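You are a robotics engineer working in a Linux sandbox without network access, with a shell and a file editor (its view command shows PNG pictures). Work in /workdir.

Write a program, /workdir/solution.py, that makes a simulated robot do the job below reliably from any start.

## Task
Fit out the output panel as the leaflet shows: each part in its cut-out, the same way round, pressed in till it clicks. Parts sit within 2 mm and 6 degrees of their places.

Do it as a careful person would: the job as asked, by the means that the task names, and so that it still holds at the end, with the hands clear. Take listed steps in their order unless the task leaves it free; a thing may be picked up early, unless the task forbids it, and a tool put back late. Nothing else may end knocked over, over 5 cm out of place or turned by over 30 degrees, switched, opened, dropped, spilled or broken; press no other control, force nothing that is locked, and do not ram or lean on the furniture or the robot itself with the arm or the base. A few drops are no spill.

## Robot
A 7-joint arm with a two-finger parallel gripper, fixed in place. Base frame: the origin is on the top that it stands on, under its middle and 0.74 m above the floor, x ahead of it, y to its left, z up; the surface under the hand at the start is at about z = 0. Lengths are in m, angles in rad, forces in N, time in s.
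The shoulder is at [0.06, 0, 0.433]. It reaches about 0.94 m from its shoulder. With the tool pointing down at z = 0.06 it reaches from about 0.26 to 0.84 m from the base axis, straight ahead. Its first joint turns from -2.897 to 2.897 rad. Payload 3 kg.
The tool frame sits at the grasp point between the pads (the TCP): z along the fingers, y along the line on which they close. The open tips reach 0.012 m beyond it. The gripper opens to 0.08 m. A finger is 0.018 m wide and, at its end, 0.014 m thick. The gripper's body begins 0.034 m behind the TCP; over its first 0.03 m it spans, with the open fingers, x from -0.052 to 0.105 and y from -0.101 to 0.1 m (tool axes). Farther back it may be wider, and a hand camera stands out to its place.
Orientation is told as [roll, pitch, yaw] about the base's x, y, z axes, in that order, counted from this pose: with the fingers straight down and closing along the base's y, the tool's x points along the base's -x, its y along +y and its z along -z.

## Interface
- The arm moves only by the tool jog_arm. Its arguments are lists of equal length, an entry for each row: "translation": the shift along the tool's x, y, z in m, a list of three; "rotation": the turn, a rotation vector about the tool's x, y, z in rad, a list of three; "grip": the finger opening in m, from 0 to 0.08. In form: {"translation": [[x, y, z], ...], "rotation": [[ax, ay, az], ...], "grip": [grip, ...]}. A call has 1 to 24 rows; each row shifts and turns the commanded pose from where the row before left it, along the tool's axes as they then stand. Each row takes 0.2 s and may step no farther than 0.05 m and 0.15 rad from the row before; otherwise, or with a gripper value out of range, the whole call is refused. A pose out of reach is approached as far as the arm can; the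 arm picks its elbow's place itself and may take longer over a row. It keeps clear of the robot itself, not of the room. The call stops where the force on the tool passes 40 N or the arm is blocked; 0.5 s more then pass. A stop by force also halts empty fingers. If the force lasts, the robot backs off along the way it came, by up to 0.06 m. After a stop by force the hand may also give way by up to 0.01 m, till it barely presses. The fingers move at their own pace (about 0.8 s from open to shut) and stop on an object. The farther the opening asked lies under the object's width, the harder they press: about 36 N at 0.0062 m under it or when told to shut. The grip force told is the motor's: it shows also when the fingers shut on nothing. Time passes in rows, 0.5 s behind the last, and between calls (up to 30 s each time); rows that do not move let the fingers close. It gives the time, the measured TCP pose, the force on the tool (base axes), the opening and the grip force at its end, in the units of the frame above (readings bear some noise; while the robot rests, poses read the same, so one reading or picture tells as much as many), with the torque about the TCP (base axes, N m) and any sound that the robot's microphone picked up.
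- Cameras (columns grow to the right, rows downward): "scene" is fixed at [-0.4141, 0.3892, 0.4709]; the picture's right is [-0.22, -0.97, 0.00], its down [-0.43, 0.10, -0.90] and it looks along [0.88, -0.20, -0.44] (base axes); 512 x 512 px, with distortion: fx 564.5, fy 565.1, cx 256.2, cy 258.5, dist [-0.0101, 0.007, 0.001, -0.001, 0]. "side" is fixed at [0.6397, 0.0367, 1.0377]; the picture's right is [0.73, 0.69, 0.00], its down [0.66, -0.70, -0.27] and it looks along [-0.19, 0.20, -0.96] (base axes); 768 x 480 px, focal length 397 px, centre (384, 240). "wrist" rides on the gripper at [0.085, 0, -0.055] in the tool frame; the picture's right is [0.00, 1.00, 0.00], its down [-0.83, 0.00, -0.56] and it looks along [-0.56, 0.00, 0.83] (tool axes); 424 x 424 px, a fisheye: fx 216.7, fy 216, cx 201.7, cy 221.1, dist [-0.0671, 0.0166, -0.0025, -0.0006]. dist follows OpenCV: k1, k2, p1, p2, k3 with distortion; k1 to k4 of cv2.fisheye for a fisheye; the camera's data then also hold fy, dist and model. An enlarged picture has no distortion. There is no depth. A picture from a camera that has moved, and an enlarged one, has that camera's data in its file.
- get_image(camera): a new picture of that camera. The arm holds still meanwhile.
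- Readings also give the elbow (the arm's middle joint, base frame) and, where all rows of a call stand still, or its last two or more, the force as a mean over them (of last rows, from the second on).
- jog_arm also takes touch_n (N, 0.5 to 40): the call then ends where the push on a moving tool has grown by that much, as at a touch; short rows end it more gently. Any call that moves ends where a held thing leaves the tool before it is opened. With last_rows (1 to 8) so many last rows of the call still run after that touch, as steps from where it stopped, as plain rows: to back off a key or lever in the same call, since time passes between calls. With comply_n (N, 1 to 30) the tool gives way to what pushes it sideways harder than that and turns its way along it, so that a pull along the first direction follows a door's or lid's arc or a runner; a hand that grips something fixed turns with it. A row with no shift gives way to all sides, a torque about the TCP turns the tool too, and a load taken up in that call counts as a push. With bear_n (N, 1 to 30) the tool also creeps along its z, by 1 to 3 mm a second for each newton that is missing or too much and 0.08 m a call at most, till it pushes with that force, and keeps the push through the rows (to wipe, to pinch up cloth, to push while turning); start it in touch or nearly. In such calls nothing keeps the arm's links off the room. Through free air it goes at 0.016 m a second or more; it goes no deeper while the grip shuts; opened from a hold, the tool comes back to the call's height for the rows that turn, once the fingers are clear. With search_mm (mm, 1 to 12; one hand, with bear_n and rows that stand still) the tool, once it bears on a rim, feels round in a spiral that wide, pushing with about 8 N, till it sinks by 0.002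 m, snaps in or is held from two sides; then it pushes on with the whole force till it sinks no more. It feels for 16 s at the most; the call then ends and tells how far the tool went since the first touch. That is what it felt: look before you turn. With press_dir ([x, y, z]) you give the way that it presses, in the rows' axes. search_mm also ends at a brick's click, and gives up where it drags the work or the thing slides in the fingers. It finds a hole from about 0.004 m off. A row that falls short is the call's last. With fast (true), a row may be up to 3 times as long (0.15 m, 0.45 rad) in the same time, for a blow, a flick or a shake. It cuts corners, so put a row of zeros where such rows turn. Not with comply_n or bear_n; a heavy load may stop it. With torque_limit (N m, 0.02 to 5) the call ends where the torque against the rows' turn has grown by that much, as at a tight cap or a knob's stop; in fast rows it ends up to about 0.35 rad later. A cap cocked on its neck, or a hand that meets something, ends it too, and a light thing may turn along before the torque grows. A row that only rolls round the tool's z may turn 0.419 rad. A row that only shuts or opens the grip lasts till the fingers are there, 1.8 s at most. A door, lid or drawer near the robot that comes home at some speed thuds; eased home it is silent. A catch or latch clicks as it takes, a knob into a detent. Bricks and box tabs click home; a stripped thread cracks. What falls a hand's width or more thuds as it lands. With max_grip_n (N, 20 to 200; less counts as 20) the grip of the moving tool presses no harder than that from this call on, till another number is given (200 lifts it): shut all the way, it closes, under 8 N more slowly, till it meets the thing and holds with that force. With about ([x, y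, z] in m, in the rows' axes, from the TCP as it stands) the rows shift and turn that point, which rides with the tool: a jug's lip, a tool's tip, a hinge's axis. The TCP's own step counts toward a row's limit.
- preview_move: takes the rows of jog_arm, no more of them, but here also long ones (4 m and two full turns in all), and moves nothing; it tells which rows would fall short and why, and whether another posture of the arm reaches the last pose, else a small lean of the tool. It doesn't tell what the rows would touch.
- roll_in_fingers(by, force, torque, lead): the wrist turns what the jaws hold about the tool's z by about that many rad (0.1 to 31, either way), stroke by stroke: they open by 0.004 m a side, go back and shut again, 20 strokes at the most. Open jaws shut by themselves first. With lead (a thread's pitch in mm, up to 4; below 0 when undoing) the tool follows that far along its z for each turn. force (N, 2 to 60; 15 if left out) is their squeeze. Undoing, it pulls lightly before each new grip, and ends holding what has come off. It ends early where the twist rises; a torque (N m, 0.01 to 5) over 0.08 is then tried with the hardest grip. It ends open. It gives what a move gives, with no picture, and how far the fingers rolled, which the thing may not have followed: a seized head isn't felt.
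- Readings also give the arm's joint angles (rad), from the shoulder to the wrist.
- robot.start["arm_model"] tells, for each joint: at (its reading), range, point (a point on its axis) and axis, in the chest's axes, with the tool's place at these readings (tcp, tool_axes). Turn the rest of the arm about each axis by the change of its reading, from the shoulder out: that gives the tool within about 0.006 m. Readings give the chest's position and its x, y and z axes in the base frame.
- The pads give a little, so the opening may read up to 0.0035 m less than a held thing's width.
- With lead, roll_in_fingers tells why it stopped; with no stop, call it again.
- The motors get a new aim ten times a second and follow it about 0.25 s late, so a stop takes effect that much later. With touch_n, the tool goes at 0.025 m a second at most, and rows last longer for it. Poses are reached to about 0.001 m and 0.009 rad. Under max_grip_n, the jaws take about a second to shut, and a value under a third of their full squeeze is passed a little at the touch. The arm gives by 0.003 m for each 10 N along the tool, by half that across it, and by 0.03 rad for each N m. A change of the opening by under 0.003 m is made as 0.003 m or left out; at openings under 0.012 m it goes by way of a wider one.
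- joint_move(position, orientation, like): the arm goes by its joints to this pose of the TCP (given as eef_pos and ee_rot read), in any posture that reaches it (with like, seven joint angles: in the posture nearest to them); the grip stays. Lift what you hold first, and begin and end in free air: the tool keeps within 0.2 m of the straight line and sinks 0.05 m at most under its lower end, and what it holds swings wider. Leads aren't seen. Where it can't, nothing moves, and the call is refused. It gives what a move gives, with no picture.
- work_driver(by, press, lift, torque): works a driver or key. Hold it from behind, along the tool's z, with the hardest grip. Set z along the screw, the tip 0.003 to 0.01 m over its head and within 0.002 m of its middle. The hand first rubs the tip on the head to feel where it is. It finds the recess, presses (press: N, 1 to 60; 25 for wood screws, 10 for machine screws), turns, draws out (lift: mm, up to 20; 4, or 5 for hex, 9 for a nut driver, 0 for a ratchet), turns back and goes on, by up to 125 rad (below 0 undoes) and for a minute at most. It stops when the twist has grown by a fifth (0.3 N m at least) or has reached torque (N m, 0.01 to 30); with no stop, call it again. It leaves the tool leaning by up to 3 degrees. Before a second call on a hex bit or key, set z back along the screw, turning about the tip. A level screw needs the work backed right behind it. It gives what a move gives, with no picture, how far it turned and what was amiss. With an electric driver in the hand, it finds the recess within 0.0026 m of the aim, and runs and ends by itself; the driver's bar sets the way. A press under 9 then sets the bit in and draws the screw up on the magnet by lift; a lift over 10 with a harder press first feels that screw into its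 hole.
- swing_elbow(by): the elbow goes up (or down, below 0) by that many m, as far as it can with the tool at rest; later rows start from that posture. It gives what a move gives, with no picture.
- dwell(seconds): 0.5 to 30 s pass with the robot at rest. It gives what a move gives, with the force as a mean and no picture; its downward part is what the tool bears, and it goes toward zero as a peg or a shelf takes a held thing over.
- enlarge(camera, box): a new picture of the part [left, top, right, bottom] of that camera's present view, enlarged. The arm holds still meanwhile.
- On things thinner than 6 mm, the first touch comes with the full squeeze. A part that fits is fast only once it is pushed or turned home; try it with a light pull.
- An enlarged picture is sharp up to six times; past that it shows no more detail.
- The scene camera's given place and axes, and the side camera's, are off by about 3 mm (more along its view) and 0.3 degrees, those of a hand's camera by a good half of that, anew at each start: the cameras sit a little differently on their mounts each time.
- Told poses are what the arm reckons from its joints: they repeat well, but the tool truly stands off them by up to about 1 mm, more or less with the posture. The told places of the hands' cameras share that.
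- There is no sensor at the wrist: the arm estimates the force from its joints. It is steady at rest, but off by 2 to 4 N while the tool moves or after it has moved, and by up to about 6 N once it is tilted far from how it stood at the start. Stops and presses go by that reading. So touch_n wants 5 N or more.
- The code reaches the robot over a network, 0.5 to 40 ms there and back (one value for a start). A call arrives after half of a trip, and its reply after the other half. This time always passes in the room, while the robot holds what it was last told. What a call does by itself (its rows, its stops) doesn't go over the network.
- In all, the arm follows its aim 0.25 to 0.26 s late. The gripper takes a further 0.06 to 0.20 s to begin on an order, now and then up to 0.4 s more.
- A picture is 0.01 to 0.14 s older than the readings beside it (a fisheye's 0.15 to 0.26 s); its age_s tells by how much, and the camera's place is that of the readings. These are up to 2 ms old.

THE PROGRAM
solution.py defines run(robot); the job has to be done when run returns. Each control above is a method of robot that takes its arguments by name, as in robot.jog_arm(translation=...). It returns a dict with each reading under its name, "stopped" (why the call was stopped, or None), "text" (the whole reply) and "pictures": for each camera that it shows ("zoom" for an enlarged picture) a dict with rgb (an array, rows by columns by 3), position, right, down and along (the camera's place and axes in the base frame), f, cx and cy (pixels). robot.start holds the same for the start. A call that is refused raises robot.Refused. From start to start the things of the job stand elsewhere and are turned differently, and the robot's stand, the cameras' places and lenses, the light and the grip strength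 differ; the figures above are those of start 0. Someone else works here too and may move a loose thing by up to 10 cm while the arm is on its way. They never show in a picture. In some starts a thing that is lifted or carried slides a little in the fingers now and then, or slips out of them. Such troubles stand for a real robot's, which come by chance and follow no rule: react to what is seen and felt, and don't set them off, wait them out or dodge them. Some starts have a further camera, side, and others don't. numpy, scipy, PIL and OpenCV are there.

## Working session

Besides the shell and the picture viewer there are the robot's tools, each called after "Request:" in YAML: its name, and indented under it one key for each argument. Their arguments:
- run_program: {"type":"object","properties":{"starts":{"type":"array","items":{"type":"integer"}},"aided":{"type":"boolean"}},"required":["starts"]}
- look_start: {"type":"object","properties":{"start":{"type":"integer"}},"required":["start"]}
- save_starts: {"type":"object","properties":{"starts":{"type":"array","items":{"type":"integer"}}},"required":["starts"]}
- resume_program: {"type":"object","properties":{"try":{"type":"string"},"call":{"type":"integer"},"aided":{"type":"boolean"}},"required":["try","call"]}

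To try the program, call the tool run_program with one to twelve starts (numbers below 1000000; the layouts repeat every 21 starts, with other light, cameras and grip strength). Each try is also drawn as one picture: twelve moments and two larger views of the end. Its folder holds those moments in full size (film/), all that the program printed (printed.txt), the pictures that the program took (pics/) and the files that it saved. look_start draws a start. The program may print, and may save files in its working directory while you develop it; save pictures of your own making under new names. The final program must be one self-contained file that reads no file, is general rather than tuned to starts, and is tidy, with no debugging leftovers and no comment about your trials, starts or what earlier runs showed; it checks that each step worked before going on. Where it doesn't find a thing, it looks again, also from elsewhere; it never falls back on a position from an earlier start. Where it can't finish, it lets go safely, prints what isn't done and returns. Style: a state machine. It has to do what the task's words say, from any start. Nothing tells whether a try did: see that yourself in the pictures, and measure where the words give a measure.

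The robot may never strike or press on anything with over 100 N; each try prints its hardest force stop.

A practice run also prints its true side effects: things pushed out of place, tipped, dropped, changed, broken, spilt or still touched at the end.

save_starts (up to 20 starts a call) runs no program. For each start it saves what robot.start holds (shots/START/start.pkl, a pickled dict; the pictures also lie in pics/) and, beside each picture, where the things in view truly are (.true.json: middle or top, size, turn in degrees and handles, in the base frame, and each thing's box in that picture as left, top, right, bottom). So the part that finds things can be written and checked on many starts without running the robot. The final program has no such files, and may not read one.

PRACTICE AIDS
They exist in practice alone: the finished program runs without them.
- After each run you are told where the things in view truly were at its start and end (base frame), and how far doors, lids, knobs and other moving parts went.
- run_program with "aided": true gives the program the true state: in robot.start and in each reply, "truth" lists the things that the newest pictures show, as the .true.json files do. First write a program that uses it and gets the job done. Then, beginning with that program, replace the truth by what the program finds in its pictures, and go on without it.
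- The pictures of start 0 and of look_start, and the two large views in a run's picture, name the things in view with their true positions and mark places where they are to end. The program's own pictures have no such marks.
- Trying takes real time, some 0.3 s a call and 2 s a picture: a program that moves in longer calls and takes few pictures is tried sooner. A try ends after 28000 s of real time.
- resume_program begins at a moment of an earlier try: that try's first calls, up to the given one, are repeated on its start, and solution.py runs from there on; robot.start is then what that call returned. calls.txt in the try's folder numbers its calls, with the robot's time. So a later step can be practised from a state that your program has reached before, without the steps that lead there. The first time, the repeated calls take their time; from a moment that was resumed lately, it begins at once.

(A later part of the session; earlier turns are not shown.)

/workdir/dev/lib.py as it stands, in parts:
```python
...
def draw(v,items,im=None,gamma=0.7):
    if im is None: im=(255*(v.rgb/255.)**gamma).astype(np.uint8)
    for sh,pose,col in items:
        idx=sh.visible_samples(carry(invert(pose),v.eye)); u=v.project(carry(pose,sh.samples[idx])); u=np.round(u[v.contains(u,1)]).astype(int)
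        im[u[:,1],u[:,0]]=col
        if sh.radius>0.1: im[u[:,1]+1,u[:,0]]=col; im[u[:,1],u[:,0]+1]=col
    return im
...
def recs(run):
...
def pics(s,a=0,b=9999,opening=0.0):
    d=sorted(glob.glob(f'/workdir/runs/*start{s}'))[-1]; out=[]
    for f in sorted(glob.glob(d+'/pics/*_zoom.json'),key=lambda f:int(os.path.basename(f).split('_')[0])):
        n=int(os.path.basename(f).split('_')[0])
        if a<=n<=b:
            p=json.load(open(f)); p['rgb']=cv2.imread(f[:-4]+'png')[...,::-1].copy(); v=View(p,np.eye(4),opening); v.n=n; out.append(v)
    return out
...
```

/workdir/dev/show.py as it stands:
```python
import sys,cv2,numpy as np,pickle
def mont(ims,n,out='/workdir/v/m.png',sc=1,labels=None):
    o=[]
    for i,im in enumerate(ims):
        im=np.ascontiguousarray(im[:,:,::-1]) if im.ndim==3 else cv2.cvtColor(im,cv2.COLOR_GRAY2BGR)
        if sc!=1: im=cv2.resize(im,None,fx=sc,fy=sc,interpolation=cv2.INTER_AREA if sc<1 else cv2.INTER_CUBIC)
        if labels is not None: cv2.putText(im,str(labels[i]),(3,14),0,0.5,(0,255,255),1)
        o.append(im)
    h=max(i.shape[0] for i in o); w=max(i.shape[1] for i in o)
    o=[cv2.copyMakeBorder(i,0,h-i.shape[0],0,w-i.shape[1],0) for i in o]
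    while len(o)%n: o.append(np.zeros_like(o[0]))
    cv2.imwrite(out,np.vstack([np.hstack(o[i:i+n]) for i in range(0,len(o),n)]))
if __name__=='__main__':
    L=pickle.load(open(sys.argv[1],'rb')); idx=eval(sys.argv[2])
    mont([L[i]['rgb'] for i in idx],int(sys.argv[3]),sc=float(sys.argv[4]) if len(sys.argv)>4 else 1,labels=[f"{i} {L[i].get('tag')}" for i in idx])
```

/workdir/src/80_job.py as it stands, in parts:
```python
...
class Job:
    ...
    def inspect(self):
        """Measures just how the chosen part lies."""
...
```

Request:
run_program:
  starts: [83,84,85,86,87,88,89,90,91,92,93,94]

```text
start 83: the program ran to its end; ended at 944 s after 886 calls; force stops 0; side effects: none; picture: runs/022_start83/film.png
truly, at the start (base frame, m): mains outlet middle [0.11, 0.401, 0.028], turned -128.0 degrees; mains outlet middle [0.213, 0.191, 0.028], turned -62.0 degrees; volt meter middle [0.566, 0.193, 0.027], turned -42.0 degrees; charging module middle [0.627, 0.404, 0.024], turned 9.0 degrees; rocker switch middle [0.571, 0.283, 0.026], turned -180.0 degrees; reset breaker middle [0.687, 0.42, 0.017], turned -27.0 degrees; pilot lamp middle [0.789, 0.187, 0.008], turned 164.0 degrees; panel leaflet middle [0.381, 0.558, 0.133], turned -2.0 degrees; output panel middle [0.405, 0.29, 0.042], turned 0.0 degrees
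truly, at the end (base frame, m): mains outlet middle [0.315, 0.288, 0.038], turned 0.0 degrees; mains outlet middle [0.373, 0.288, 0.038], turned 0.0 degrees; volt meter middle [0.441, 0.312, 0.039], turned 0.0 degrees; charging module middle [0.441, 0.264, 0.037], turned 179.0 degrees; rocker switch middle [0.503, 0.31, 0.041], turned 0.0 degrees; reset breaker middle [0.485, 0.263, 0.04], turned -131.0 degrees; pilot lamp middle [0.514, 0.263, 0.041], turned -113.0 degrees; output panel middle [0.405, 0.29, 0.042], turned 0.0 degrees; output panel pallet middle [0.405, 0.29, 0.023], turned 0.0 degrees; panel leaflet middle [0.381, 0.558, 0.133], turned -2.0 degrees
Fitted: mains outlet
Fitted: mains outlet
Fitted: volt meter
Fitted: charging module
Fitted: rocker switch
Fitted: pilot lamp
Fitted: reset breaker
All parts are fitted.
outF0 outT0 outF0 metF0 modT82 modF0 swiT86 swiF1 lamT85 lamF1 breT54 breF1 real=935

start 84: the program ran to its end; ended at 1037 s after 927 calls; force stops 0; side effects: none; picture: runs/022_start84/film.png
truly, at the start (base frame, m): mains outlet middle [0.049, 0.336, 0.023], turned 165.0 degrees; mains outlet middle [0.272, 0.14, 0.021], turned 101.0 degrees; volt meter middle [0.773, 0.179, 0.014], turned 67.0 degrees; charging module middle [0.639, 0.173, 0.024], turned -24.0 degrees; rocker switch middle [0.695, 0.345, 0.031], turned 0.0 degrees; reset breaker middle [0.623, 0.422, 0.017], turned 23.0 degrees; pilot lamp middle [0.732, 0.392, 0.022], turned 16.0 degrees; output panel middle [0.405, 0.29, 0.042], turned 0.0 degrees; output panel pallet middle [0.405, 0.29, 0.023], turned 0.0 degrees
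truly, at the end (base frame, m): mains outlet middle [0.315, 0.288, 0.038], turned 0.0 degrees; mains outlet middle [0.373, 0.288, 0.038], turned 0.0 degrees; volt meter middle [0.441, 0.312, 0.039], turned 0.0 degrees; charging module middle [0.441, 0.264, 0.037], turned 180.0 degrees; rocker switch middle [0.503, 0.31, 0.041], turned 0.0 degrees; reset breaker middle [0.485, 0.263, 0.04], turned -105.0 degrees; pilot lamp middle [0.514, 0.263, 0.041], turned 123.0 degrees; output panel middle [0.405, 0.29, 0.042], turned 0.0 degrees; output panel pallet middle [0.405, 0.29, 0.023], turned 0.0 degrees; panel leaflet middle [0.362, 0.571, 0.133], turned -2.0 degrees
Fitted: mains outlet
Fitted: mains outlet
Fitted: volt meter
Fitted: charging module
Fitted: rocker switch
Fitted: pilot lamp
Fitted: reset breaker
All parts are fitted.
outT40 outF0 outT82 outF0 metT82 metF1 modT89 modF0 swiF0 lamT85 slid(-2,1,29|0.9) lamF2 breT54 breF1 real=1013

start 85: the program ran to its end; ended at 720 s after 676 calls; force stops 0; side effects: none; picture: runs/022_start85/film.png
truly, at the start (base frame, m): mains outlet middle [0.25, 0.319, 0.025], turned 55.0 degrees; mains outlet middle [0.167, 0.274, 0.028], turned 178.0 degrees; volt meter middle [0.752, 0.072, 0.027], turned 106.0 degrees; charging module middle [0.637, 0.031, 0.01], turned 172.0 degrees; rocker switch middle [0.711, 0.334, 0.017], turned 97.0 degrees; reset breaker middle [0.834, 0.058, 0.017], turned -158.0 degrees; pilot lamp middle [0.788, 0.348, 0.008], turned 82.0 degrees; output panel middle [0.505, 0.19, 0.042], turned 0.0 degrees; output panel pallet middle [0.505, 0.19, 0.023], turned 0.0 degrees; panel leaflet middle [0.515, 0.459, 0.133], turned 0.0 degrees
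truly, at the end (base frame, m): mains outlet middle [0.473, 0.188, 0.038], turned 0.0 degrees; mains outlet middle [0.415, 0.188, 0.038], turned 0.0 degrees; volt meter middle [0.541, 0.212, 0.039], turned 0.0 degrees; charging module middle [0.541, 0.164, 0.037], turned 0.0 degrees; rocker switch middle [0.603, 0.209, 0.04], turned 0.0 degrees; reset breaker middle [0.834, 0.058, 0.017], turned -158.0 degrees; pilot lamp middle [0.848, 0.322, 0.008], turned -69.0 degrees; panel leaflet middle [0.515, 0.459, 0.133], turned 0.0 degrees; output panel middle [0.505, 0.19, 0.042], turned 0.0 degrees; output panel pallet middle [0.505, 0.19, 0.023], turned 0.0 degrees
Fitted: mains outlet
Fitted: mains outlet
Fitted: volt meter
Fitted: charging module
Fitted: rocker switch
Cannot go on: the hand cannot get at the pilot lamp
Not fitted: pilot lamp, reset breaker
outF0 outT30 outF0 metF1 modT83 modF0 swiF0 lamT85 WITHDRAW LOSE@inspect LET_GO real=699

start 86: the program ran to its end; ended at 1077 s after 940 calls; force stops 0; side effects: none; picture: runs/022_start86/film.png
truly, at the start (base frame, m): mains outlet middle [0.271, 0.097, 0.028], turned 138.0 degrees; mains outlet middle [0.247, -0.042, 0.028], turned -45.0 degrees; volt meter middle [0.654, -0.308, 0.027], turned -45.0 degrees; charging module middle [0.597, -0.53, 0.015], turned -20.0 degrees; rocker switch middle [0.766, -0.393, 0.014], turned -63.0 degrees; reset breaker middle [0.499, -0.348, 0.024], turned 131.0 degrees; pilot lamp middle [0.682, -0.473, 0.008], turned -85.0 degrees; output panel middle [0.456, -0.187, 0.042], turned -45.0 degrees; output panel pallet middle [0.456, -0.187, 0.023], turned -45.0 degrees; panel leaflet middle [0.634, 0.016, 0.133], turned -49.0 degrees
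truly, at the end (base frame, m): mains outlet middle [0.432, -0.166, 0.038], turned -45.0 degrees; mains outlet middle [0.391, -0.125, 0.038], turned -45.0 degrees; volt meter middle [0.497, -0.197, 0.039], turned -45.0 degrees; charging module middle [0.463, -0.231, 0.037], turned 135.0 degrees; rocker switch middle [0.539, -0.242, 0.041], turned -45.0 degrees; reset breaker middle [0.493, -0.263, 0.04], turned -173.0 degrees; pilot lamp middle [0.514, -0.283, 0.041], turned 58.0 degrees; output panel middle [0.456, -0.187, 0.042], turned -45.0 degrees; output panel pallet middle [0.456, -0.187, 0.023], turned -45.0 degrees; panel leaflet middle [0.634, 0.016, 0.133], turned -49.0 degrees
Fitted: mains outlet
Fitted: mains outlet
Fitted: volt meter
Fitted: charging module
Fitted: rocker switch
Fitted: pilot lamp
Fitted: reset breaker
All parts are fitted.
outF0 outF0 metF1 modT180 modT84 modF0 swiT171 swiT85 swiF0 lamT85 lamT86 lamF4 breT85 slid(-3,-0,20|0.8) breF1 real=1057

start 87: the program ran to its end; ended at 1158 s after 1053 calls; force stops 0; side effects: none; picture: runs/022_start87/film.png
truly, at the start (base frame, m): mains outlet middle [0.2, 0.373, 0.023], turned -56.0 degrees; mains outlet middle [0.121, 0.277, 0.028], turned 179.0 degrees; volt meter middle [0.74, 0.109, 0.023], turned 98.0 degrees; charging module middle [0.818, 0.205, 0.015], turned 89.0 degrees; rocker switch middle [0.628, 0.128, 0.026], turned 66.0 degrees; reset breaker middle [0.681, 0.052, 0.01], turned -62.0 degrees; pilot lamp middle [0.804, 0.142, 0.015], turned -78.0 degrees; panel leaflet middle [0.538, 0.495, 0.133], turned 4.0 degrees; output panel middle [0.455, 0.24, 0.042], turned 0.0 degrees; output panel pallet middle [0.455, 0.24, 0.023], turned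 0.0 degrees
truly, at the end (base frame, m): mains outlet middle [0.423, 0.238, 0.038], turned 0.0 degrees; mains outlet middle [0.365, 0.238, 0.038], turned 0.0 degrees; volt meter middle [0.491, 0.262, 0.039], turned 0.0 degrees; charging module middle [0.491, 0.214, 0.037], turned -180.0 degrees; rocker switch middle [0.553, 0.26, 0.041], turned 0.0 degrees; reset breaker middle [0.535, 0.213, 0.04], turned -131.0 degrees; pilot lamp middle [0.564, 0.213, 0.041], turned -116.0 degrees; output panel middle [0.455, 0.24, 0.042], turned 0.0 degrees; output panel pallet middle [0.455, 0.24, 0.023], turned 0.0 degrees; panel leaflet middle [0.538, 0.495, 0.133], turned 4.0 degrees
Fitted: mains outlet
Fitted: mains outlet
Fitted: volt meter
Fitted: charging module
Fitted: rocker switch
Fitted: pilot lamp
Fitted: reset breaker
All parts are fitted.
outF0 outT24 LOSE@carry_over outT180 outF0 metT32 slid(-1,-1,9|0.4) LOSE@carry_over metT83 metF1 modT179 modT84 modF0 swiT85 swiF0 lamT49 lamF2 breT83 slid(-5,5,4|1.0) breF1 real=1121

start 88: the program ran to its end; ended at 1032 s after 922 calls; force stops 0; side effects: none; picture: runs/022_start88/film.png
truly, at the start (base frame, m): mains outlet middle [0.296, -0.054, 0.028], turned -67.0 degrees; mains outlet middle [0.283, 0.064, 0.028], turned -45.0 degrees; volt meter middle [0.815, -0.278, 0.014], turned -115.0 degrees; charging module middle [0.736, -0.162, 0.024], turned -82.0 degrees; rocker switch middle [0.735, -0.247, 0.031], turned -45.0 degrees; reset breaker middle [0.582, -0.224, 0.024], turned -134.0 degrees; pilot lamp middle [0.585, -0.364, 0.008], turned -126.0 degrees; output panel middle [0.491, -0.081, 0.042], turned -45.0 degrees; output panel pallet middle [0.491, -0.081, 0.023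], turned -45.0 degrees
truly, at the end (base frame, m): mains outlet middle [0.467, -0.06, 0.038], turned -45.0 degrees; mains outlet middle [0.426, -0.019, 0.038], turned -45.0 degrees; volt meter middle [0.532, -0.091, 0.039], turned -45.0 degrees; charging module middle [0.498, -0.125, 0.037], turned 135.0 degrees; rocker switch middle [0.575, -0.137, 0.041], turned -45.0 degrees; reset breaker middle [0.528, -0.157, 0.04], turned 124.0 degrees; pilot lamp middle [0.549, -0.178, 0.041], turned -27.0 degrees; output panel middle [0.491, -0.081, 0.042], turned -45.0 degrees; output panel pallet middle [0.492, -0.081, 0.023], turned -45.0 degrees; panel leaflet middle [0.734, 0.06, 0.133], turned -44.0 degrees
Fitted: mains outlet
Fitted: mains outlet
Fitted: volt meter
Fitted: charging module
Fitted: rocker switch
Fitted: pilot lamp
Fitted: reset breaker
All parts are fitted.
outF0 outF0 metT83 metT83 metF0 modT83 modF0 swiF0 lamT85 lamT85 lamF1 breT84 breF0 real=1005

start 89: the program ran to its end; ended at 1168 s after 1057 calls; force stops 0; side effects: none; picture: runs/022_start89/film.png
truly, at the start (base frame, m): mains outlet middle [0.196, 0.249, 0.021], turned -40.0 degrees; mains outlet middle [0.077, 0.308, 0.028], turned 156.0 degrees; volt meter middle [0.325, 0.561, 0.027], turned -41.0 degrees; charging module middle [0.299, 0.736, 0.024], turned 142.0 degrees; rocker switch middle [0.354, 0.7, 0.031], turned 45.0 degrees; reset breaker middle [0.419, 0.692, 0.024], turned -147.0 degrees; pilot lamp middle [0.383, 0.502, 0.022], turned 17.0 degrees; output panel middle [0.187, 0.456, 0.042], turned 45.0 degrees; output panel pallet middle [0.187, 0.456, 0.023], turned 45.0 degrees
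truly, at the end (base frame, m): mains outlet middle [0.166, 0.432, 0.038], turned 45.0 degrees; mains outlet middle [0.125, 0.391, 0.038], turned 45.0 degrees; volt meter middle [0.197, 0.497, 0.039], turned 45.0 degrees; charging module middle [0.231, 0.463, 0.037], turned -135.0 degrees; rocker switch middle [0.243, 0.539, 0.041], turned 45.0 degrees; reset breaker middle [0.263, 0.493, 0.04], turned -107.0 degrees; pilot lamp middle [0.284, 0.514, 0.041], turned -86.0 degrees; output panel middle [0.187, 0.456, 0.042], turned 45.0 degrees; output panel pallet middle [0.187, 0.456, 0.023], turned 45.0 degrees; panel leaflet middle [0.007, 0.651, 0.133], turned 49.0 degrees
Fitted: mains outlet
Fitted: mains outlet
Fitted: volt meter
Fitted: charging module
Fitted: rocker switch
Fitted: pilot lamp
Fitted: reset breaker
All parts are fitted.
outF0 outT82 slid(1,8,3|0.4) LOSE@carry_over outT82 outF0 metF1 modT83 LOSE@set_down modT84 modF0 swiF0 slid(-0,3,0|0.9) lamT86 lamF2 breT84 slid(-1,2,7|0.8) breT84 LOSE@carry_over breT84 LOSE@carry_over breT84 slid(-3,1,4|0.9) breF0 real=1128

start 90: the program ran to its end; ended at 995 s after 902 calls; force stops 0; side effects: none; picture: runs/022_start90/film.png
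truly, at the start (base frame, m): mains outlet middle [0.139, 0.294, 0.028], turned -43.0 degrees; mains outlet middle [0.277, 0.151, 0.028], turned -59.0 degrees; volt meter middle [0.572, 0.078, 0.027], turned 129.0 degrees; charging module middle [0.82, 0.192, 0.017], turned -81.0 degrees; rocker switch middle [0.692, 0.305, 0.026], turned 0.0 degrees; reset breaker middle [0.858, 0.102, 0.01], turned 20.0 degrees; pilot lamp middle [0.789, 0.294, 0.022], turned 177.0 degrees; output panel middle [0.455, 0.19, 0.042], turned 0.0 degrees; output panel pallet middle [0.455, 0.19, 0.023], turned 0.0 degrees; panel leaflet middle [0.483, 0.474, 0.133], turned -1.0 degrees
truly, at the end (base frame, m): mains outlet middle [0.423, 0.188, 0.038], turned 0.0 degrees; mains outlet middle [0.365, 0.188, 0.038], turned 0.0 degrees; volt meter middle [0.491, 0.212, 0.039], turned 0.0 degrees; charging module middle [0.491, 0.164, 0.037], turned 0.0 degrees; rocker switch middle [0.553, 0.21, 0.041], turned 0.0 degrees; reset breaker middle [0.535, 0.163, 0.04], turned -165.0 degrees; pilot lamp middle [0.564, 0.163, 0.041], turned -112.0 degrees; output panel middle [0.455, 0.19, 0.042], turned 0.0 degrees; output panel pallet middle [0.455, 0.19, 0.023], turned 0.0 degrees; panel leaflet middle [0.483, 0.474, 0.133], turned -1.0 degrees
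Fitted: mains outlet
Fitted: mains outlet
Fitted: volt meter
Fitted: charging module
Fitted: rocker switch
Fitted: pilot lamp
Fitted: reset breaker
All parts are fitted.
outF0 outF0 metF1 modT83 slid(-2,1,0|0.9) modF0 swiT84 slid(-3,1,6|0.9) swiF0 lamT86 lamT86 lamF2 breT84 breT84 slid(-5,3,5|1.0) breF1 slid(-0,3,4|0.9) real=978

start 91: the program ran to its end; ended at 1149 s after 1028 calls; force stops 0; side effects: none; picture: runs/022_start91/film.png
truly, at the start (base frame, m): mains outlet middle [0.27, 0.158, 0.024], turned -153.0 degrees; mains outlet middle [0.286, 0.234, 0.028], turned 80.0 degrees; volt meter middle [0.655, 0.18, 0.027], turned 159.0 degrees; charging module middle [0.807, 0.231, 0.015], turned -91.0 degrees; rocker switch middle [0.785, 0.404, 0.026], turned -55.0 degrees; reset breaker middle [0.567, 0.206, 0.024], turned 80.0 degrees; pilot lamp middle [0.808, 0.163, 0.008], turned -88.0 degrees; output panel middle [0.455, 0.29, 0.042], turned 0.0 degrees
truly, at the end (base frame, m): mains outlet middle [0.423, 0.287, 0.038], turned 0.0 degrees; mains outlet middle [0.365, 0.287, 0.038], turned 0.0 degrees; volt meter middle [0.491, 0.311, 0.039], turned 0.0 degrees; charging module middle [0.491, 0.263, 0.037], turned 0.0 degrees; rocker switch middle [0.553, 0.309, 0.041], turned 0.0 degrees; reset breaker middle [0.535, 0.262, 0.04], turned -2.0 degrees; pilot lamp middle [0.564, 0.262, 0.041], turned 80.0 degrees; output panel middle [0.455, 0.289, 0.042], turned 0.0 degrees; output panel pallet middle [0.455, 0.29, 0.023], turned 0.0 degrees; panel leaflet middle [0.513, 0.544, 0.133], turned -5.0 degrees
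Fitted: mains outlet
Fitted: mains outlet
Fitted: volt meter
Fitted: charging module
Fitted: rocker switch
Fitted: pilot lamp
Fitted: reset breaker
All parts are fitted.
outF0 outT26 LOSE@set_down outT82 outF0 metF1 slid(0,2,0|0.8) modT49 modF0 swiT85 slid(3,1,6|0.9) swiT85 swiF1 slid(-0,3,1|0.8) lamT85 slid(-4,2,14|1.0) lamF1 breT84 WITHDRAW breT85 WITHDRAW breT84 slid(-1,1,14|0.9) slid(-0,0,10|0.8) breT84 breF0 real=1105

start 92: the program ran to its end; ended at 1117 s after 1009 calls; force stops 0; side effects: none; picture: runs/022_start92/film.png
truly, at the start (base frame, m): mains outlet middle [0.326, 0.121, 0.028], turned -158.0 degrees; mains outlet middle [0.348, -0.006, 0.021], turned 169.0 degrees; volt meter middle [0.75, 0.272, 0.022], turned -46.0 degrees; charging module middle [0.676, 0.098, 0.024], turned 85.0 degrees; rocker switch middle [0.863, 0.158, 0.017], turned 31.0 degrees; reset breaker middle [0.665, -0.046, 0.01], turned 102.0 degrees; pilot lamp middle [0.793, -0.03, 0.008], turned 52.0 degrees; panel leaflet middle [0.474, 0.393, 0.133], turned 1.0 degrees; output panel middle [0.505, 0.14, 0.042], turned 0.0 degrees; output panel pallet middle [0.505, 0.14, 0.023], turned 0.0 degrees
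truly, at the end (base frame, m): mains outlet middle [0.415, 0.137, 0.038], turned 0.0 degrees; mains outlet middle [0.473, 0.137, 0.038], turned 0.0 degrees; volt meter middle [0.541, 0.161, 0.039], turned 0.0 degrees; charging module middle [0.541, 0.113, 0.037], turned -180.0 degrees; rocker switch middle [0.603, 0.159, 0.041], turned 0.0 degrees; reset breaker middle [0.585, 0.112, 0.04], turned 8.0 degrees; pilot lamp middle [0.614, 0.112, 0.041], turned 161.0 degrees; output panel middle [0.505, 0.139, 0.042], turned 0.0 degrees; output panel pallet middle [0.505, 0.14, 0.023], turned 0.0 degrees; panel leaflet middle [0.474, 0.393, 0.133], turned 1.0 degrees
Fitted: mains outlet
Fitted: mains outlet
Fitted: volt meter
Fitted: charging module
Fitted: rocker switch
Fitted: pilot lamp
Fitted: reset breaker
All parts are fitted.
outF0 outT82 LOSE@inspect outT82 outF0 metT26 slid(-1,0,7|0.9) metF0 modT84 modF0 swiT132 swiT85 swiF0 lamT86 lamF0 breT84 breF1 real=1069

start 93: the program ran to its end; ended at 1040 s after 938 calls; force stops 1, the hardest at 40 N; side effects: none; picture: runs/022_start93/film.png
truly, at the start (base frame, m): mains outlet middle [0.225, 0.304, 0.028], turned -25.0 degrees; mains outlet middle [0.294, 0.073, 0.028], turned 37.0 degrees; volt meter middle [0.778, 0.307, 0.027], turned 54.0 degrees; charging module middle [0.768, 0.072, 0.024], turned 137.0 degrees; rocker switch middle [0.608, 0.104, 0.026], turned 11.0 degrees; reset breaker middle [0.739, 0.243, 0.025], turned 81.0 degrees; pilot lamp middle [0.647, 0.05, 0.008], turned -134.0 degrees; output panel middle [0.505, 0.19, 0.042], turned 0.0 degrees; output panel pallet middle [0.505, 0.19, 0.023], turned 0.0 degrees
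truly, at the end (base frame, m): mains outlet middle [0.415, 0.187, 0.038], turned 0.0 degrees; mains outlet middle [0.473, 0.187, 0.038], turned 0.0 degrees; volt meter middle [0.541, 0.211, 0.039], turned -1.0 degrees; charging module middle [0.541, 0.163, 0.037], turned 180.0 degrees; rocker switch middle [0.603, 0.209, 0.041], turned 0.0 degrees; reset breaker middle [0.585, 0.162, 0.04], turned -153.0 degrees; pilot lamp middle [0.614, 0.162, 0.041], turned -164.0 degrees; output panel middle [0.505, 0.189, 0.042], turned 0.0 degrees; output panel pallet middle [0.505, 0.19, 0.023], turned 0.0 degrees; panel leaflet middle [0.486, 0.449, 0.133], turned 2.0 degrees
Fitted: mains outlet
Fitted: mains outlet
Fitted: volt meter
Fitted: charging module
Fitted: rocker switch
Fitted: pilot lamp
Fitted: reset breaker
All parts are fitted.
outF0 outF0 metF1 modT84 modF0 swiT85 swiT85 swiF1 lamT86 slid(-4,1,0|0.8) lamT85 lamF0 breT82 slid(-1,1,8|0.9) breT84 breF0 real=1025

start 94: the program ran to its end; ended at 1110 s after 986 calls; force stops 0; side effects: none; picture: runs/022_start94/film.png
truly, at the start (base frame, m): mains outlet middle [0.19, 0.403, 0.028], turned -152.0 degrees; mains outlet middle [0.234, 0.179, 0.028], turned -100.0 degrees; volt meter middle [0.71, 0.421, 0.022], turned 89.0 degrees; charging module middle [0.665, 0.174, 0.024], turned 147.0 degrees; rocker switch middle [0.818, 0.265, 0.015], turned -1.0 degrees; reset breaker middle [0.807, 0.16, 0.01], turned -53.0 degrees; pilot lamp middle [0.63, 0.257, 0.022], turned 166.0 degrees; output panel middle [0.455, 0.29, 0.042], turned 0.0 degrees; output panel pallet middle [0.455, 0.29, 0.023], turned 0.0 degrees
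truly, at the end (base frame, m): mains outlet middle [0.423, 0.287, 0.038], turned 0.0 degrees; mains outlet middle [0.365, 0.287, 0.038], turned 0.0 degrees; volt meter middle [0.491, 0.311, 0.039], turned 0.0 degrees; charging module middle [0.491, 0.263, 0.037], turned 180.0 degrees; rocker switch middle [0.553, 0.309, 0.041], turned 0.0 degrees; reset breaker middle [0.535, 0.262, 0.04], turned 162.0 degrees; pilot lamp middle [0.564, 0.262, 0.041], turned -106.0 degrees; output panel middle [0.455, 0.289, 0.042], turned 0.0 degrees; output panel pallet middle [0.455, 0.29, 0.023], turned 0.0 degrees; panel leaflet middle [0.435, 0.561, 0.133], turned 2.0 degrees
Fitted: mains outlet
Fitted: mains outlet
Fitted: volt meter
Fitted: charging module
Fitted: rocker switch
Fitted: pilot lamp
Fitted: reset breaker
All parts are fitted.
outT0 outF0 outF0 metT31 metF1 modT84 modF1 swiT85 swiT85 swiF0 lamT86 lamT85 lamF3 breT84 slid(0,-0,17|0.9) breF0 real=1059
```

```bash
cd /workdir && cat dev/fw.py dev/lg.py; python dev/fw.py 85 'move T85' 0 8 70 2 | cut -c1-230
```

```text
import sys,re,glob,subprocess
# context before the n-th occurrence of a pattern
s,pat=sys.argv[1],sys.argv[2]; nth=int(sys.argv[3]); back=int(sys.argv[4]); fwd=int(sys.argv[5]) if len(sys.argv)>5 else 0
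f=sorted(glob.glob(f'/workdir/runs/*start{s}/log.txt'))[-1]; n=0; k=0
for l in open(f):
    m=re.match(r'  #(\d+) ',l)
    if m: n=int(m[1])
    if re.search(pat,l):
        k+=1
        if k==nth: print('-----',s,subprocess.run(['python','/workdir/dev/lg.py',s,str(n-back),str(n+fwd),sys.argv[6] if len(sys.argv)>6 else '1'],capture_output=True,text=True).stdout.rstrip()); break
import sys,re,glob
f=sorted(glob.glob(f'/workdir/runs/*start{sys.argv[1]}/log.txt'))[-1] if sys.argv[1].isdigit() else f'/workdir/runs/{sys.argv[1]}/log.txt'
a,b=(int(sys.argv[2]),int(sys.argv[3])) if len(sys.argv)>3 else (0,99999); lvl=int(sys.argv[4]) if len(sys.argv)>4 else 1
n=0; out=''
for l in open(f):
    l=l.rstrip(); m=re.match(r'  #(\d+) (\w+) ',l)
    if m: n=int(m[1])
    if not a<=n<=b: continue
    if m:
        if m[2] in('dwell','enlarge','get_image'): continue
        st=re.search(r"'stopped': .(.{0,70})",l); h=re.search(r"'heard': '([^']*)'",l)
        if 'REFUSED' in l: out+='\n'+l[:200]; continue
        if lvl<2 and not(st or h or 'max_grip' in l): continue
        F=re.search(r'F=(\[[^]]*\])',l)[1]; op=re.search(r'op=(\S+)',l)[1]; tn=re.search(r"touch_n': (\d+)",l)
        s=st[1] if st else ''
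        s=re.sub(r'stopped in row (\d+): the force on the tool changed.*',r'TOUCH r\1',s)
        out+=f"\n   #{n} {m[2][:3]} {'T'+tn[1] if tn else ''} F={F} op={op} {s} {'HEARD '+h[1] if h else ''}"+(' '+re.search(r'(\[[^]]*\]) F=',l)[1] if lvl>=2 else '')
    elif 'line ok' in l:
        if lvl>=2 or 'False' in l: out+=' '+re.sub(r'\s+',' ',l.replace('line ok=',''))
    elif l.startswith('=='):
        if not re.match('== (choose|plan|reach|grip|verify)',l) or lvl>=2: out+='\n'+re.sub(r' real=\d+','',l)
    elif 'fit p' in l:
        if lvl>=1: out+='\n'+re.sub(r'\s+',' ',l).replace(' fit','    ')
    elif 'still_there' in l or 'sits_right' in l: out+=re.sub(r'\s+',' ',l)
    else: out+='\n'+l
print(out)
```

```bash
cd /workdir && python dev/fw.py 85 'move T85' 1 18 90 2 | cut -c1-230
```

```text
----- 85 
   #594 jog  F=[-3.7, -0.2, 21.0] op=0.0273   [0.6064, 0.2105, 0.0637]  False err=[ 3.1 0.3 9.09 0.26 -0.44 -0.24]
   #595 jog  F=[4.1, 1.4, 19.9] op=0.0273   [0.6063, 0.2105, 0.0637]  False err=[ 6.05 0.71 10.19 0.32 -0.84 -0.23]
   #596 jog  F=[-0.9, 4.5, 25.1] op=0.0273   [0.6063, 0.2104, 0.0636]  False err=[ 4.1 2.38 11.19 0.32 -0.73 -0.23]
   #597 jog  F=[-1.8, -1.7, 28.3] op=0.0273   [0.6064, 0.2105, 0.0635]  False err=[ 4.68 -0.03 12.19 0.26 -0.61 -0.24]
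   #598 jog  F=[1.8, 3.7, 28.1] op=0.0273   [0.6063, 0.2104, 0.0636]  False err=[ 5.98 2.29 13.39 0.32 -0.9 -0.23]
   #599 jog  F=[-4.4, 1.6, 32.4] op=0.0273   [0.6064, 0.2104, 0.0635]  False err=[ 3.87 1.79 14.39 0.32 -0.61 -0.23]
   #600 jog  F=[-0.3, 2.5, 0.4] op=0.0273   [0.6031, 0.2082, 0.1083]  True err=[ 0.57 -0.41 -0.51 0.15 -0.21 -0.14]
== verify #600 switch(98.0,20.0,40.5 t0)
     part n=1 free=110001 d=[ 0.43 -0.41 -0.06 0.03 -0. 0.19] sup=0.73
     part n=1 free=110001 d=[ 1.06 0.4 -0.15 -0.06 0. -0.44] sup=0.36
     part n=1 free=110001 d=[-0.54 1.08 0.08 -0. 0. -0.03] sup=0.32
     part n=1 free=110001 d=[ 0.86 0.99 -0.12 0.03 -0. 0.2 ] sup=0.31
     part n=1 free=111111 d=[-0.52 -0.25 1.57 -0.86 0.27 -0.02] sup=0.79
     part n=1 free=111111 d=[-0.75 -0.33 1.9 -0.63 0.31 -0.04] sup=0.60 sits_right rocker switch True
== choose #602 switch(98.0,20.0,40.5 t0)
== inspect #602 lamp(282.9,158.6,6.9 t84)
   #603 joi  F=[0.4, 1.7, 2.3] op=0.0273   [0.7646, 0.3551, 0.1087]
   #606 joi  F=[-1.3, 1.6, 0.6] op=0.0273   [0.7652, 0.3544, 0.2088]
   #607 joi  F=[-0.1, 1.6, 1.4] op=0.0273   [0.7801, 0.3264, 0.1086]
   #610 joi  F=[-0.4, -0.4, 0.2] op=0.0273   [0.7831, 0.3495, 0.112]
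     found 3 views ['lamp(283.1,158.2,7.1 t85)'] left [] 0.3s
== plan #612 lamp(283.1,158.2,7.1 t85)
== reach #612 lamp(283.1,158.2,7.1 t85)
     move T85 w=34 open=47 at=[-7.  9. 17.] tw=16 tilt 24->25 lean 85 to [   2. -218.    7.] cost 9.4+24.1 lane=[ 0. -0.  1.]
   #613 jog  F=[-0.4, -0.4, 0.3] op=0.0471   [0.783, 0.3494, 0.1118]
   #614 joi  F=[0.0, 0.0, 0.5] op=0.0471   [0.7831, 0.3499, 0.2125]
   #615 joi  F=[0.2, 2.9, 0.3] op=0.0471   [0.7864, 0.3444, 0.078]
     part n=1 free=110000 d=[ 0.03 0.03 0.01 0. 0. -0. ] sup=0.90 still_there True 394/445
   #618 jog  F=[1.4, 3.1, 2.2] op=0.0471   [0.787, 0.3441, 0.0633]  True err=[ 0.63 -0.33 0.51 -0.13 0.13 -0.06]
   #619 jog T10 F=[1.5, 3.0, 1.2] op=0.0471   [0.786, 0.3445, 0.0177]  True err=[-0.37 0.07 -0.09 -0.13 0.13 -0.06]
     part n=1 free=110000 d=[-0.63 -0.77 -0.28 -0. -0. 0. ] sup=0.17 still_there False -441/442
== withdraw #621 lamp(283.1,158.2,7.1 t85)
   #622 jog  F=[1.5, 2.9, 1.1] op=0.0471   [0.7859, 0.3445, 0.0177]
   #623 jog  F=[0.9, 2.9, -0.6] op=0.0471   [0.7862, 0.3437, 0.0776]  True err=[-0.13 -0.71 -0.19 0.02 -0.01 -0.11]
== inspect #623 lamp(283.1,158.2,7.1 t85)
   #624 joi  F=[-0.9, 1.7, 0.5] op=0.0471   [0.7674, 0.3605, 0.2095]
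   #625 joi  F=[-0.9, 1.1, 1.8] op=0.0471   [0.7671, 0.3607, 0.1091]
   #628 joi  F=[0.3, 2.8, -0.1] op=0.0471   [0.7658, 0.3604, 0.2079]
   #629 joi  F=[0.0, 2.6, 2.3] op=0.0471   [0.7803, 0.3261, 0.1091]
   #632 joi  F=[0.7, 1.1, -0.5] op=0.0471   [0.7828, 0.349, 0.1117]
     found 3 views [] left [] 0.2s
   #635 joi  F=[2.4, 3.6, -0.7] op=0.0471   [0.7657, 0.3257, 0.1477]
   #636 joi  F=[1.4, 3.7, 1.0] op=0.0471   [0.7666, 0.3262, 0.1074]
   #639 joi  F=[1.1, 0.8, 0.3] op=0.0471   [0.7749, 0.3046, 0.101]
   #642 joi  F=[1.1, 1.3, 1.5] op=0.0471   [0.7018, 0.3258, 0.1395]
   #645 joi  F=[0.1, 0.7, -0.1] op=0.0471   [0.7018, 0.3263, 0.2399]
   #646 joi  F=[0.5, 2.1, 2.9] op=0.0471   [0.7673, 0.3603, 0.1091]
     found 4 views [] left [] 0.2s
     LOSE
== choose #648 lamp(283.1,158.2,7.1 t85)
== search #648 lamp(283.1,158.2,7.1 t85)
   #649 joi  F=[-0.1, 1.7, 0.3] op=0.0471   [0.7439, 0.3487, 0.3219]
   #655 joi  F=[-0.2, 2.7, 0.5] op=0.0471   [0.7975, 0.3061, 0.321]
   #661 joi  F=[0.2, 2.9, 0.1] op=0.0471   [0.7264, 0.2442, 0.3007]
     found 12 views ['lamp(342.9,132.5,6.2 t85)'] left [] 1.4s
== choose #666 lamp(283.1,158.2,7.1 t85)
== inspect #666 lamp(342.9,132.5,6.2 t85)
   #667 joi  F=[0.4, 1.7, 0.6] op=0.0471   [0.801, 0.3235, 0.0998]
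   #670 joi  F=[0.6, 3.5, 0.5] op=0.0471   [0.8235, 0.2376, 0.139]
   #673 joi  F=[1.1, 0.9, 2.6] op=0.0471   [0.8179, 0.3142, 0.1063]
     found 3 views ['lamp(343.0,132.2,7.4 t86)'] left [] 0.3s
== plan #675 lamp(343.0,132.2,7.4 t86)
== let_go #675 lamp(343.0,132.2,7.4 t86)
   #676 jog T10 F=[0.3, 2.4, -0.6] op=0.0471   [0.8187, 0.314, 0.1658]  True err=[ 0.8 -0.2 -0.4 0. 0. 0. ]
TRAIL outF0 outT30 outF0 metF1 modT83 modF0 swiF0 lamT85 WITHDRAW LOSE@inspect LET_GO real=699 calls=676 fitted=5
```

```bash
cd /workdir/dev && cat v1.py; python - <<'EOF'
from lib import *
rs=[r for r in recs(85) if r['tag']=='still_there' and r['n']>612]
ims=[]
for r in rs:
    v=r['views'][-1]; p=r['part']
    ims.append(draw(v,[(p.kind.shape,p.pose,(255,255,0))]))
vs=pics(85,620,676)
print([v.n for v in vs][:40])
mont(ims,'/workdir/v/m.png') if False else None
import inspect; print(inspect.getsource(mont))
EOF
ls ../runs/022_start85/pics | tail -70 | tr '\n' ' ' | cut -c1-600; cat ../src/30_kinematics.py
```

```text
from lib import *
ims=[];lab=[]
for r in recs(sys.argv[1] if not sys.argv[1].isdigit() else int(sys.argv[1])):
    if r['n'] in eval(sys.argv[2]):
        for v in (r['views'][-int(sys.argv[3]):] if 'views' in r else [r['view']] if 'view' in r else []):
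            ims.append(cv2.resize((255*(v.rgb/255.)**0.7).astype(np.uint8),(400,400),interpolation=cv2.INTER_AREA)); lab.append(f"{r['n']} {r['tag']}")
mont(ims,4,labels=lab)
[629, 650, 654, 658, 661, 666, 670, 676]
def mont(ims,n,out='/workdir/v/m.png',sc=1,labels=None):
    o=[]
    for i,im in enumerate(ims):
        im=np.ascontiguousarray(im[:,:,::-1]) if im.ndim==3 else cv2.cvtColor(im,cv2.COLOR_GRAY2BGR)
        if sc!=1: im=cv2.resize(im,None,fx=sc,fy=sc,interpolation=cv2.INTER_AREA if sc<1 else cv2.INTER_CUBIC)
        if labels is not None: cv2.putText(im,str(labels[i]),(3,14),0,0.5,(0,255,255),1)
        o.append(im)
    h=max(i.shape[0] for i in o); w=max(i.shape[1] for i in o)
    o=[cv2.copyMakeBorder(i,0,h-i.shape[0],0,w-i.shape[1],0) for i in o]
    while len(o)%n: o.append(np.zeros_like(o[0]))
    cv2.imwrite(out,np.vstack([np.hstack(o[i:i+n]) for i in range(0,len(o),n)]))

568_zoom.json 568_zoom.png 571_zoom.json 571_zoom.png 572_zoom.json 572_zoom.png 575_zoom.json 575_zoom.png 576_zoom.json 576_zoom.png 607_zoom.json 607_zoom.png 629_zoom.json 629_zoom.png 650_zoom.json 650_zoom.png 654_zoom.json 654_zoom.png 658_zoom.json 658_zoom.png 661_zoom.json 661_zoom.png 666_zoom.json 666_zoom.png 670_zoom.json 670_zoom.png 676_zoom.json 676_zoom.png 681_zoom.json 681_zoom.png 684_zoom.json 684_zoom.png 688_zoom.json 688_zoom.png 691_zoom.json 691_zoom.png 694_zoom.json 694_zoom.png 698_zoom.json 698_zoom.png 701_zoom.json 701_zoom.png 702_zoom.json 702_zoom.png 703_zo
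# ---------------------------------------------------------------------------------------------
# The arm's kinematics and bulk
# ---------------------------------------------------------------------------------------------

SHOULDER = np.array([0.06, 0, 0.433])
UPPER_ARM = np.array([0.0825, 0, 0.316])
FOREARM = np.array([-0.0825, 0, 0.384])
WRIST_TO_TOOL = np.array([-0.088, 0, 0.207])
JOINT_RANGE = np.array([[-2.862, 2.862], [-1.727, 1.727], [-2.862, 2.862], [0.105, 3.036],
                        [-2.862, 2.862], [-0.575, 3.124], [-3.647, 2.076]])
TOOL_DOWN = np.diag([-1.0, 1, -1])
CAMERA_SLANT = 0.5975
CAMERA_IN_TOOL = make_pose(about_y(-CAMERA_SLANT) @ about_z(np.pi / 2), [0.0847, -0.0007, -0.0549])
FULL_OPENING = 0.08
FINGERTIP = 0.012

HAND_BOXES = Boxes.join([
    Boxes.of(((-20, 20), (-104, 104), (-104, -34)),       # body
             ((-53, -20), (-17, 17), (-94, -43)),         # box at the back
             ((-46, 46), (-46, 46), (-156, -98)),         # flange
             ((-27, 27), (-112, 112), (-146, -98)),       # grip and cable
             ((20, 90), (-6, 6), (-104, -72))),           # camera stalk
    Boxes.of(((-14, 14), (-14, 14), (-27, 1))).at(CAMERA_IN_TOOL)])
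HOUSING_BOXES = Boxes.of(((-132, -44), (-46, 46), (-82, 51)), ((-60, 48), (-56, 56), (-50, 50)))
FOREARM_BOXES = Boxes.of(((-50, 50), (20, 130), (-170, 52)), ((-58, 58), (-58, 110), (-400, -170)),
                         ((20, 145), (-115, 115), (-445, -325)))
STAND_BOXES = Boxes.of(((-200, 150), (-130, 220), (69, 100)),         # plate
                       ((-115, 115), (-115, 115), (0, 70)),           # pedestal
                       ((-100, 133), (-90, 90), (100, 240)),          # foot of the arm
                       ((-10, 130), (-70, 70), (240, 360)),           # first link
                       ((-45, 165), (-105, 105), (360, 500)),         # shoulder
                       ((-205, -115), (125, 215), (100, 125)),        # foot of the post
                       ((-186, -134), (144, 196), (125, 1200)))       # post


def finger_boxes(opening, travel=0.0):
    """Both fingers in the tool's frame, with the room they sweep as each opens by `travel` more."""
    t = travel / MM
    parts = [((-6.5, 6.5), (0, t + 14), (0, 12)), ((-9, 9), (0, t + 14), (-7, 9.5)),
             ((-9.5, 9.5), (5, t + 21), (-16, -7)), ((-10.5, 10.5), (10, t + 26), (-34, -16))]
    finger = Boxes.of(*parts).at(shift(np.multiply.outer(opening, Y / 2)))
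    return Boxes.join([finger, finger.at(make_pose(about_z(np.pi)))])


def link_poses(joints):
    """Poses of the forearm (at the wrist), the wrist housing and the tool."""
    q = np.moveaxis(np.asarray(joints, float), -1, 0)
    upper = about_z(q[0]) @ about_y(q[1]) @ about_z(q[2])
    lower = upper @ about_y(q[3])
    wrist = SHOULDER + upper @ UPPER_ARM + lower @ FOREARM
    forearm = lower @ about_z(q[4])
    housing = forearm @ about_y(q[5])
    tool = make_pose(housing @ about_z(q[6]), wrist + housing @ WRIST_TO_TOOL)
    return make_pose(forearm, wrist), make_pose(housing, wrist), tool


def tool_pose(joints):
    return link_poses(joints)[2]


def arm_boxes(joints):
    forearm, housing, _ = link_poses(joints)
    return Boxes.join([FOREARM_BOXES.at(forearm), HOUSING_BOXES.at(housing)])


def postures(tools, margin=0.1, spare=3 * MM):
    """All postures (n x m x 7) for n tool poses, over a sweep of the last joint; NaN where none.

    The joints keep `margin` from their stops, and the arm stays `spare` short of full stretch.
    """
    rotation, position = tools[:, None, :3, :3], tools[:, None, :3, 3]
    to_shoulder = ((SHOULDER - position)[..., None, :] @ rotation)[..., 0, :]
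    sweep = np.r_[np.arange(-12, 13) * 0.1, np.arange(1.4, 4.95, 0.2)]
    q7 = -np.arctan2(to_shoulder[..., 1], to_shoulder[..., 0]) + sweep
    q7 = (q7 - JOINT_RANGE[6].mean() + np.pi) % (2 * np.pi) - np.pi + JOINT_RANGE[6].mean()
    housing = rotation @ about_z(-q7)
    back = ((SHOULDER - position)[..., None, :] @ housing)[..., 0, :] + WRIST_TO_TOOL
    a, b = length(UPPER_ARM), length(FOREARM)
    span = np.where(length(back) < a + b - spare, length(back), np.nan)
    with np.errstate(invalid='ignore'):
        q4 = np.arccos((span ** 2 - a * a - b * b) / (2 * a * b)) + angle_between(UPPER_ARM, FOREARM)
        seen = -about_y(-q4) @ UPPER_ARM - FOREARM
        lean = np.arcsin(-back[..., 1] / seen[..., 0])
    found = []
    for q5 in (lean, np.where(lean > 0, np.pi, -np.pi) - lean):
        q6 = np.arctan2(np.cos(q5) * seen[..., 0], seen[..., 2]) - np.arctan2(back[..., 0], back[..., 2])
        q6 = (q6 + np.pi / 2) % (2 * np.pi) - np.pi / 2
        upper = housing @ about_y(-q6) @ about_z(-q5) @ about_y(-q4)
        sign = np.where(upper[..., 2, 0] > 0, -1.0, 1.0)
        q1 = np.arctan2(sign * upper[..., 1, 2], sign * upper[..., 0, 2])
        q2 = sign * np.arccos(np.clip(upper[..., 2, 2], -1, 1))
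        q3 = np.arctan2(sign * upper[..., 2, 1], -sign * upper[..., 2, 0])
        found.append(np.stack([q1, q2, q3, q4, q5, q6, q7], -1))
    found = np.concatenate(found, 1)
    inside = ((found > JOINT_RANGE[:, 0] + margin) & (found < JOINT_RANGE[:, 1] - margin)).all(-1)
    return np.where(inside[..., None], found, np.nan)


def awkwardness(joints):
    """How far a posture is from elbow up with every joint well inside its range."""
    room = np.minimum(joints - JOINT_RANGE[:, 0], JOINT_RANGE[:, 1] - joints)
    return (0.6 * joints[..., 2] ** 2 + 0.15 * joints[..., 4] ** 2
            + 3 * np.sum(np.maximum(0.4 - room, 0) ** 2, -1))


def best_postures(tools, near=None):
    """For each tool pose the easiest posture, or that closest to `near`, and its cost (or inf)."""
    options = postures(tools)
    cost = awkwardness(options)
    if near is not None:
        cost = cost + 4 * np.sum((options - np.reshape(near, (-1, 1, 7))) ** 2, -1)
    cost = np.nan_to_num(cost, nan=np.inf)
    best = cost.argmin(1)
    rows = np.arange(len(tools))
    return np.nan_to_num(options[rows, best]), cost[rows, best]
```

```bash
cd /workdir/dev && python - <<'EOF'
from lib import *
rs=[r for r in recs(85) if r['tag']=='still_there' and r['n']>612]
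ims=[]
for r in rs:
    v=r['views'][-1]; p=r['part']
    ims.append(cv2.resize(draw(v,[(p.kind.shape,p.pose,(255,255,0))]),(400,400)))
for r in recs(85):
    if r['tag']=='interpret' and r['n']>660:
        ims+= [cv2.resize((255*(v.rgb/255.)**0.7).astype(np.uint8),(400,400)) for v in (r['views'][-3:-2] if r['n']<670 else r['views'])]
mont(ims,3)
EOF
ls ../runs/022_start85/film; grep -il "someone\|moved" ../runs/022_start85/*.txt
```

```text
00_0s.png
01_38s.png
02_66s.png
03_99s.png
04_123s.png
05_176s.png
06_225s.png
07_316s.png
08_393s.png
09_542s.png
10_633s.png
11_720s.png
```

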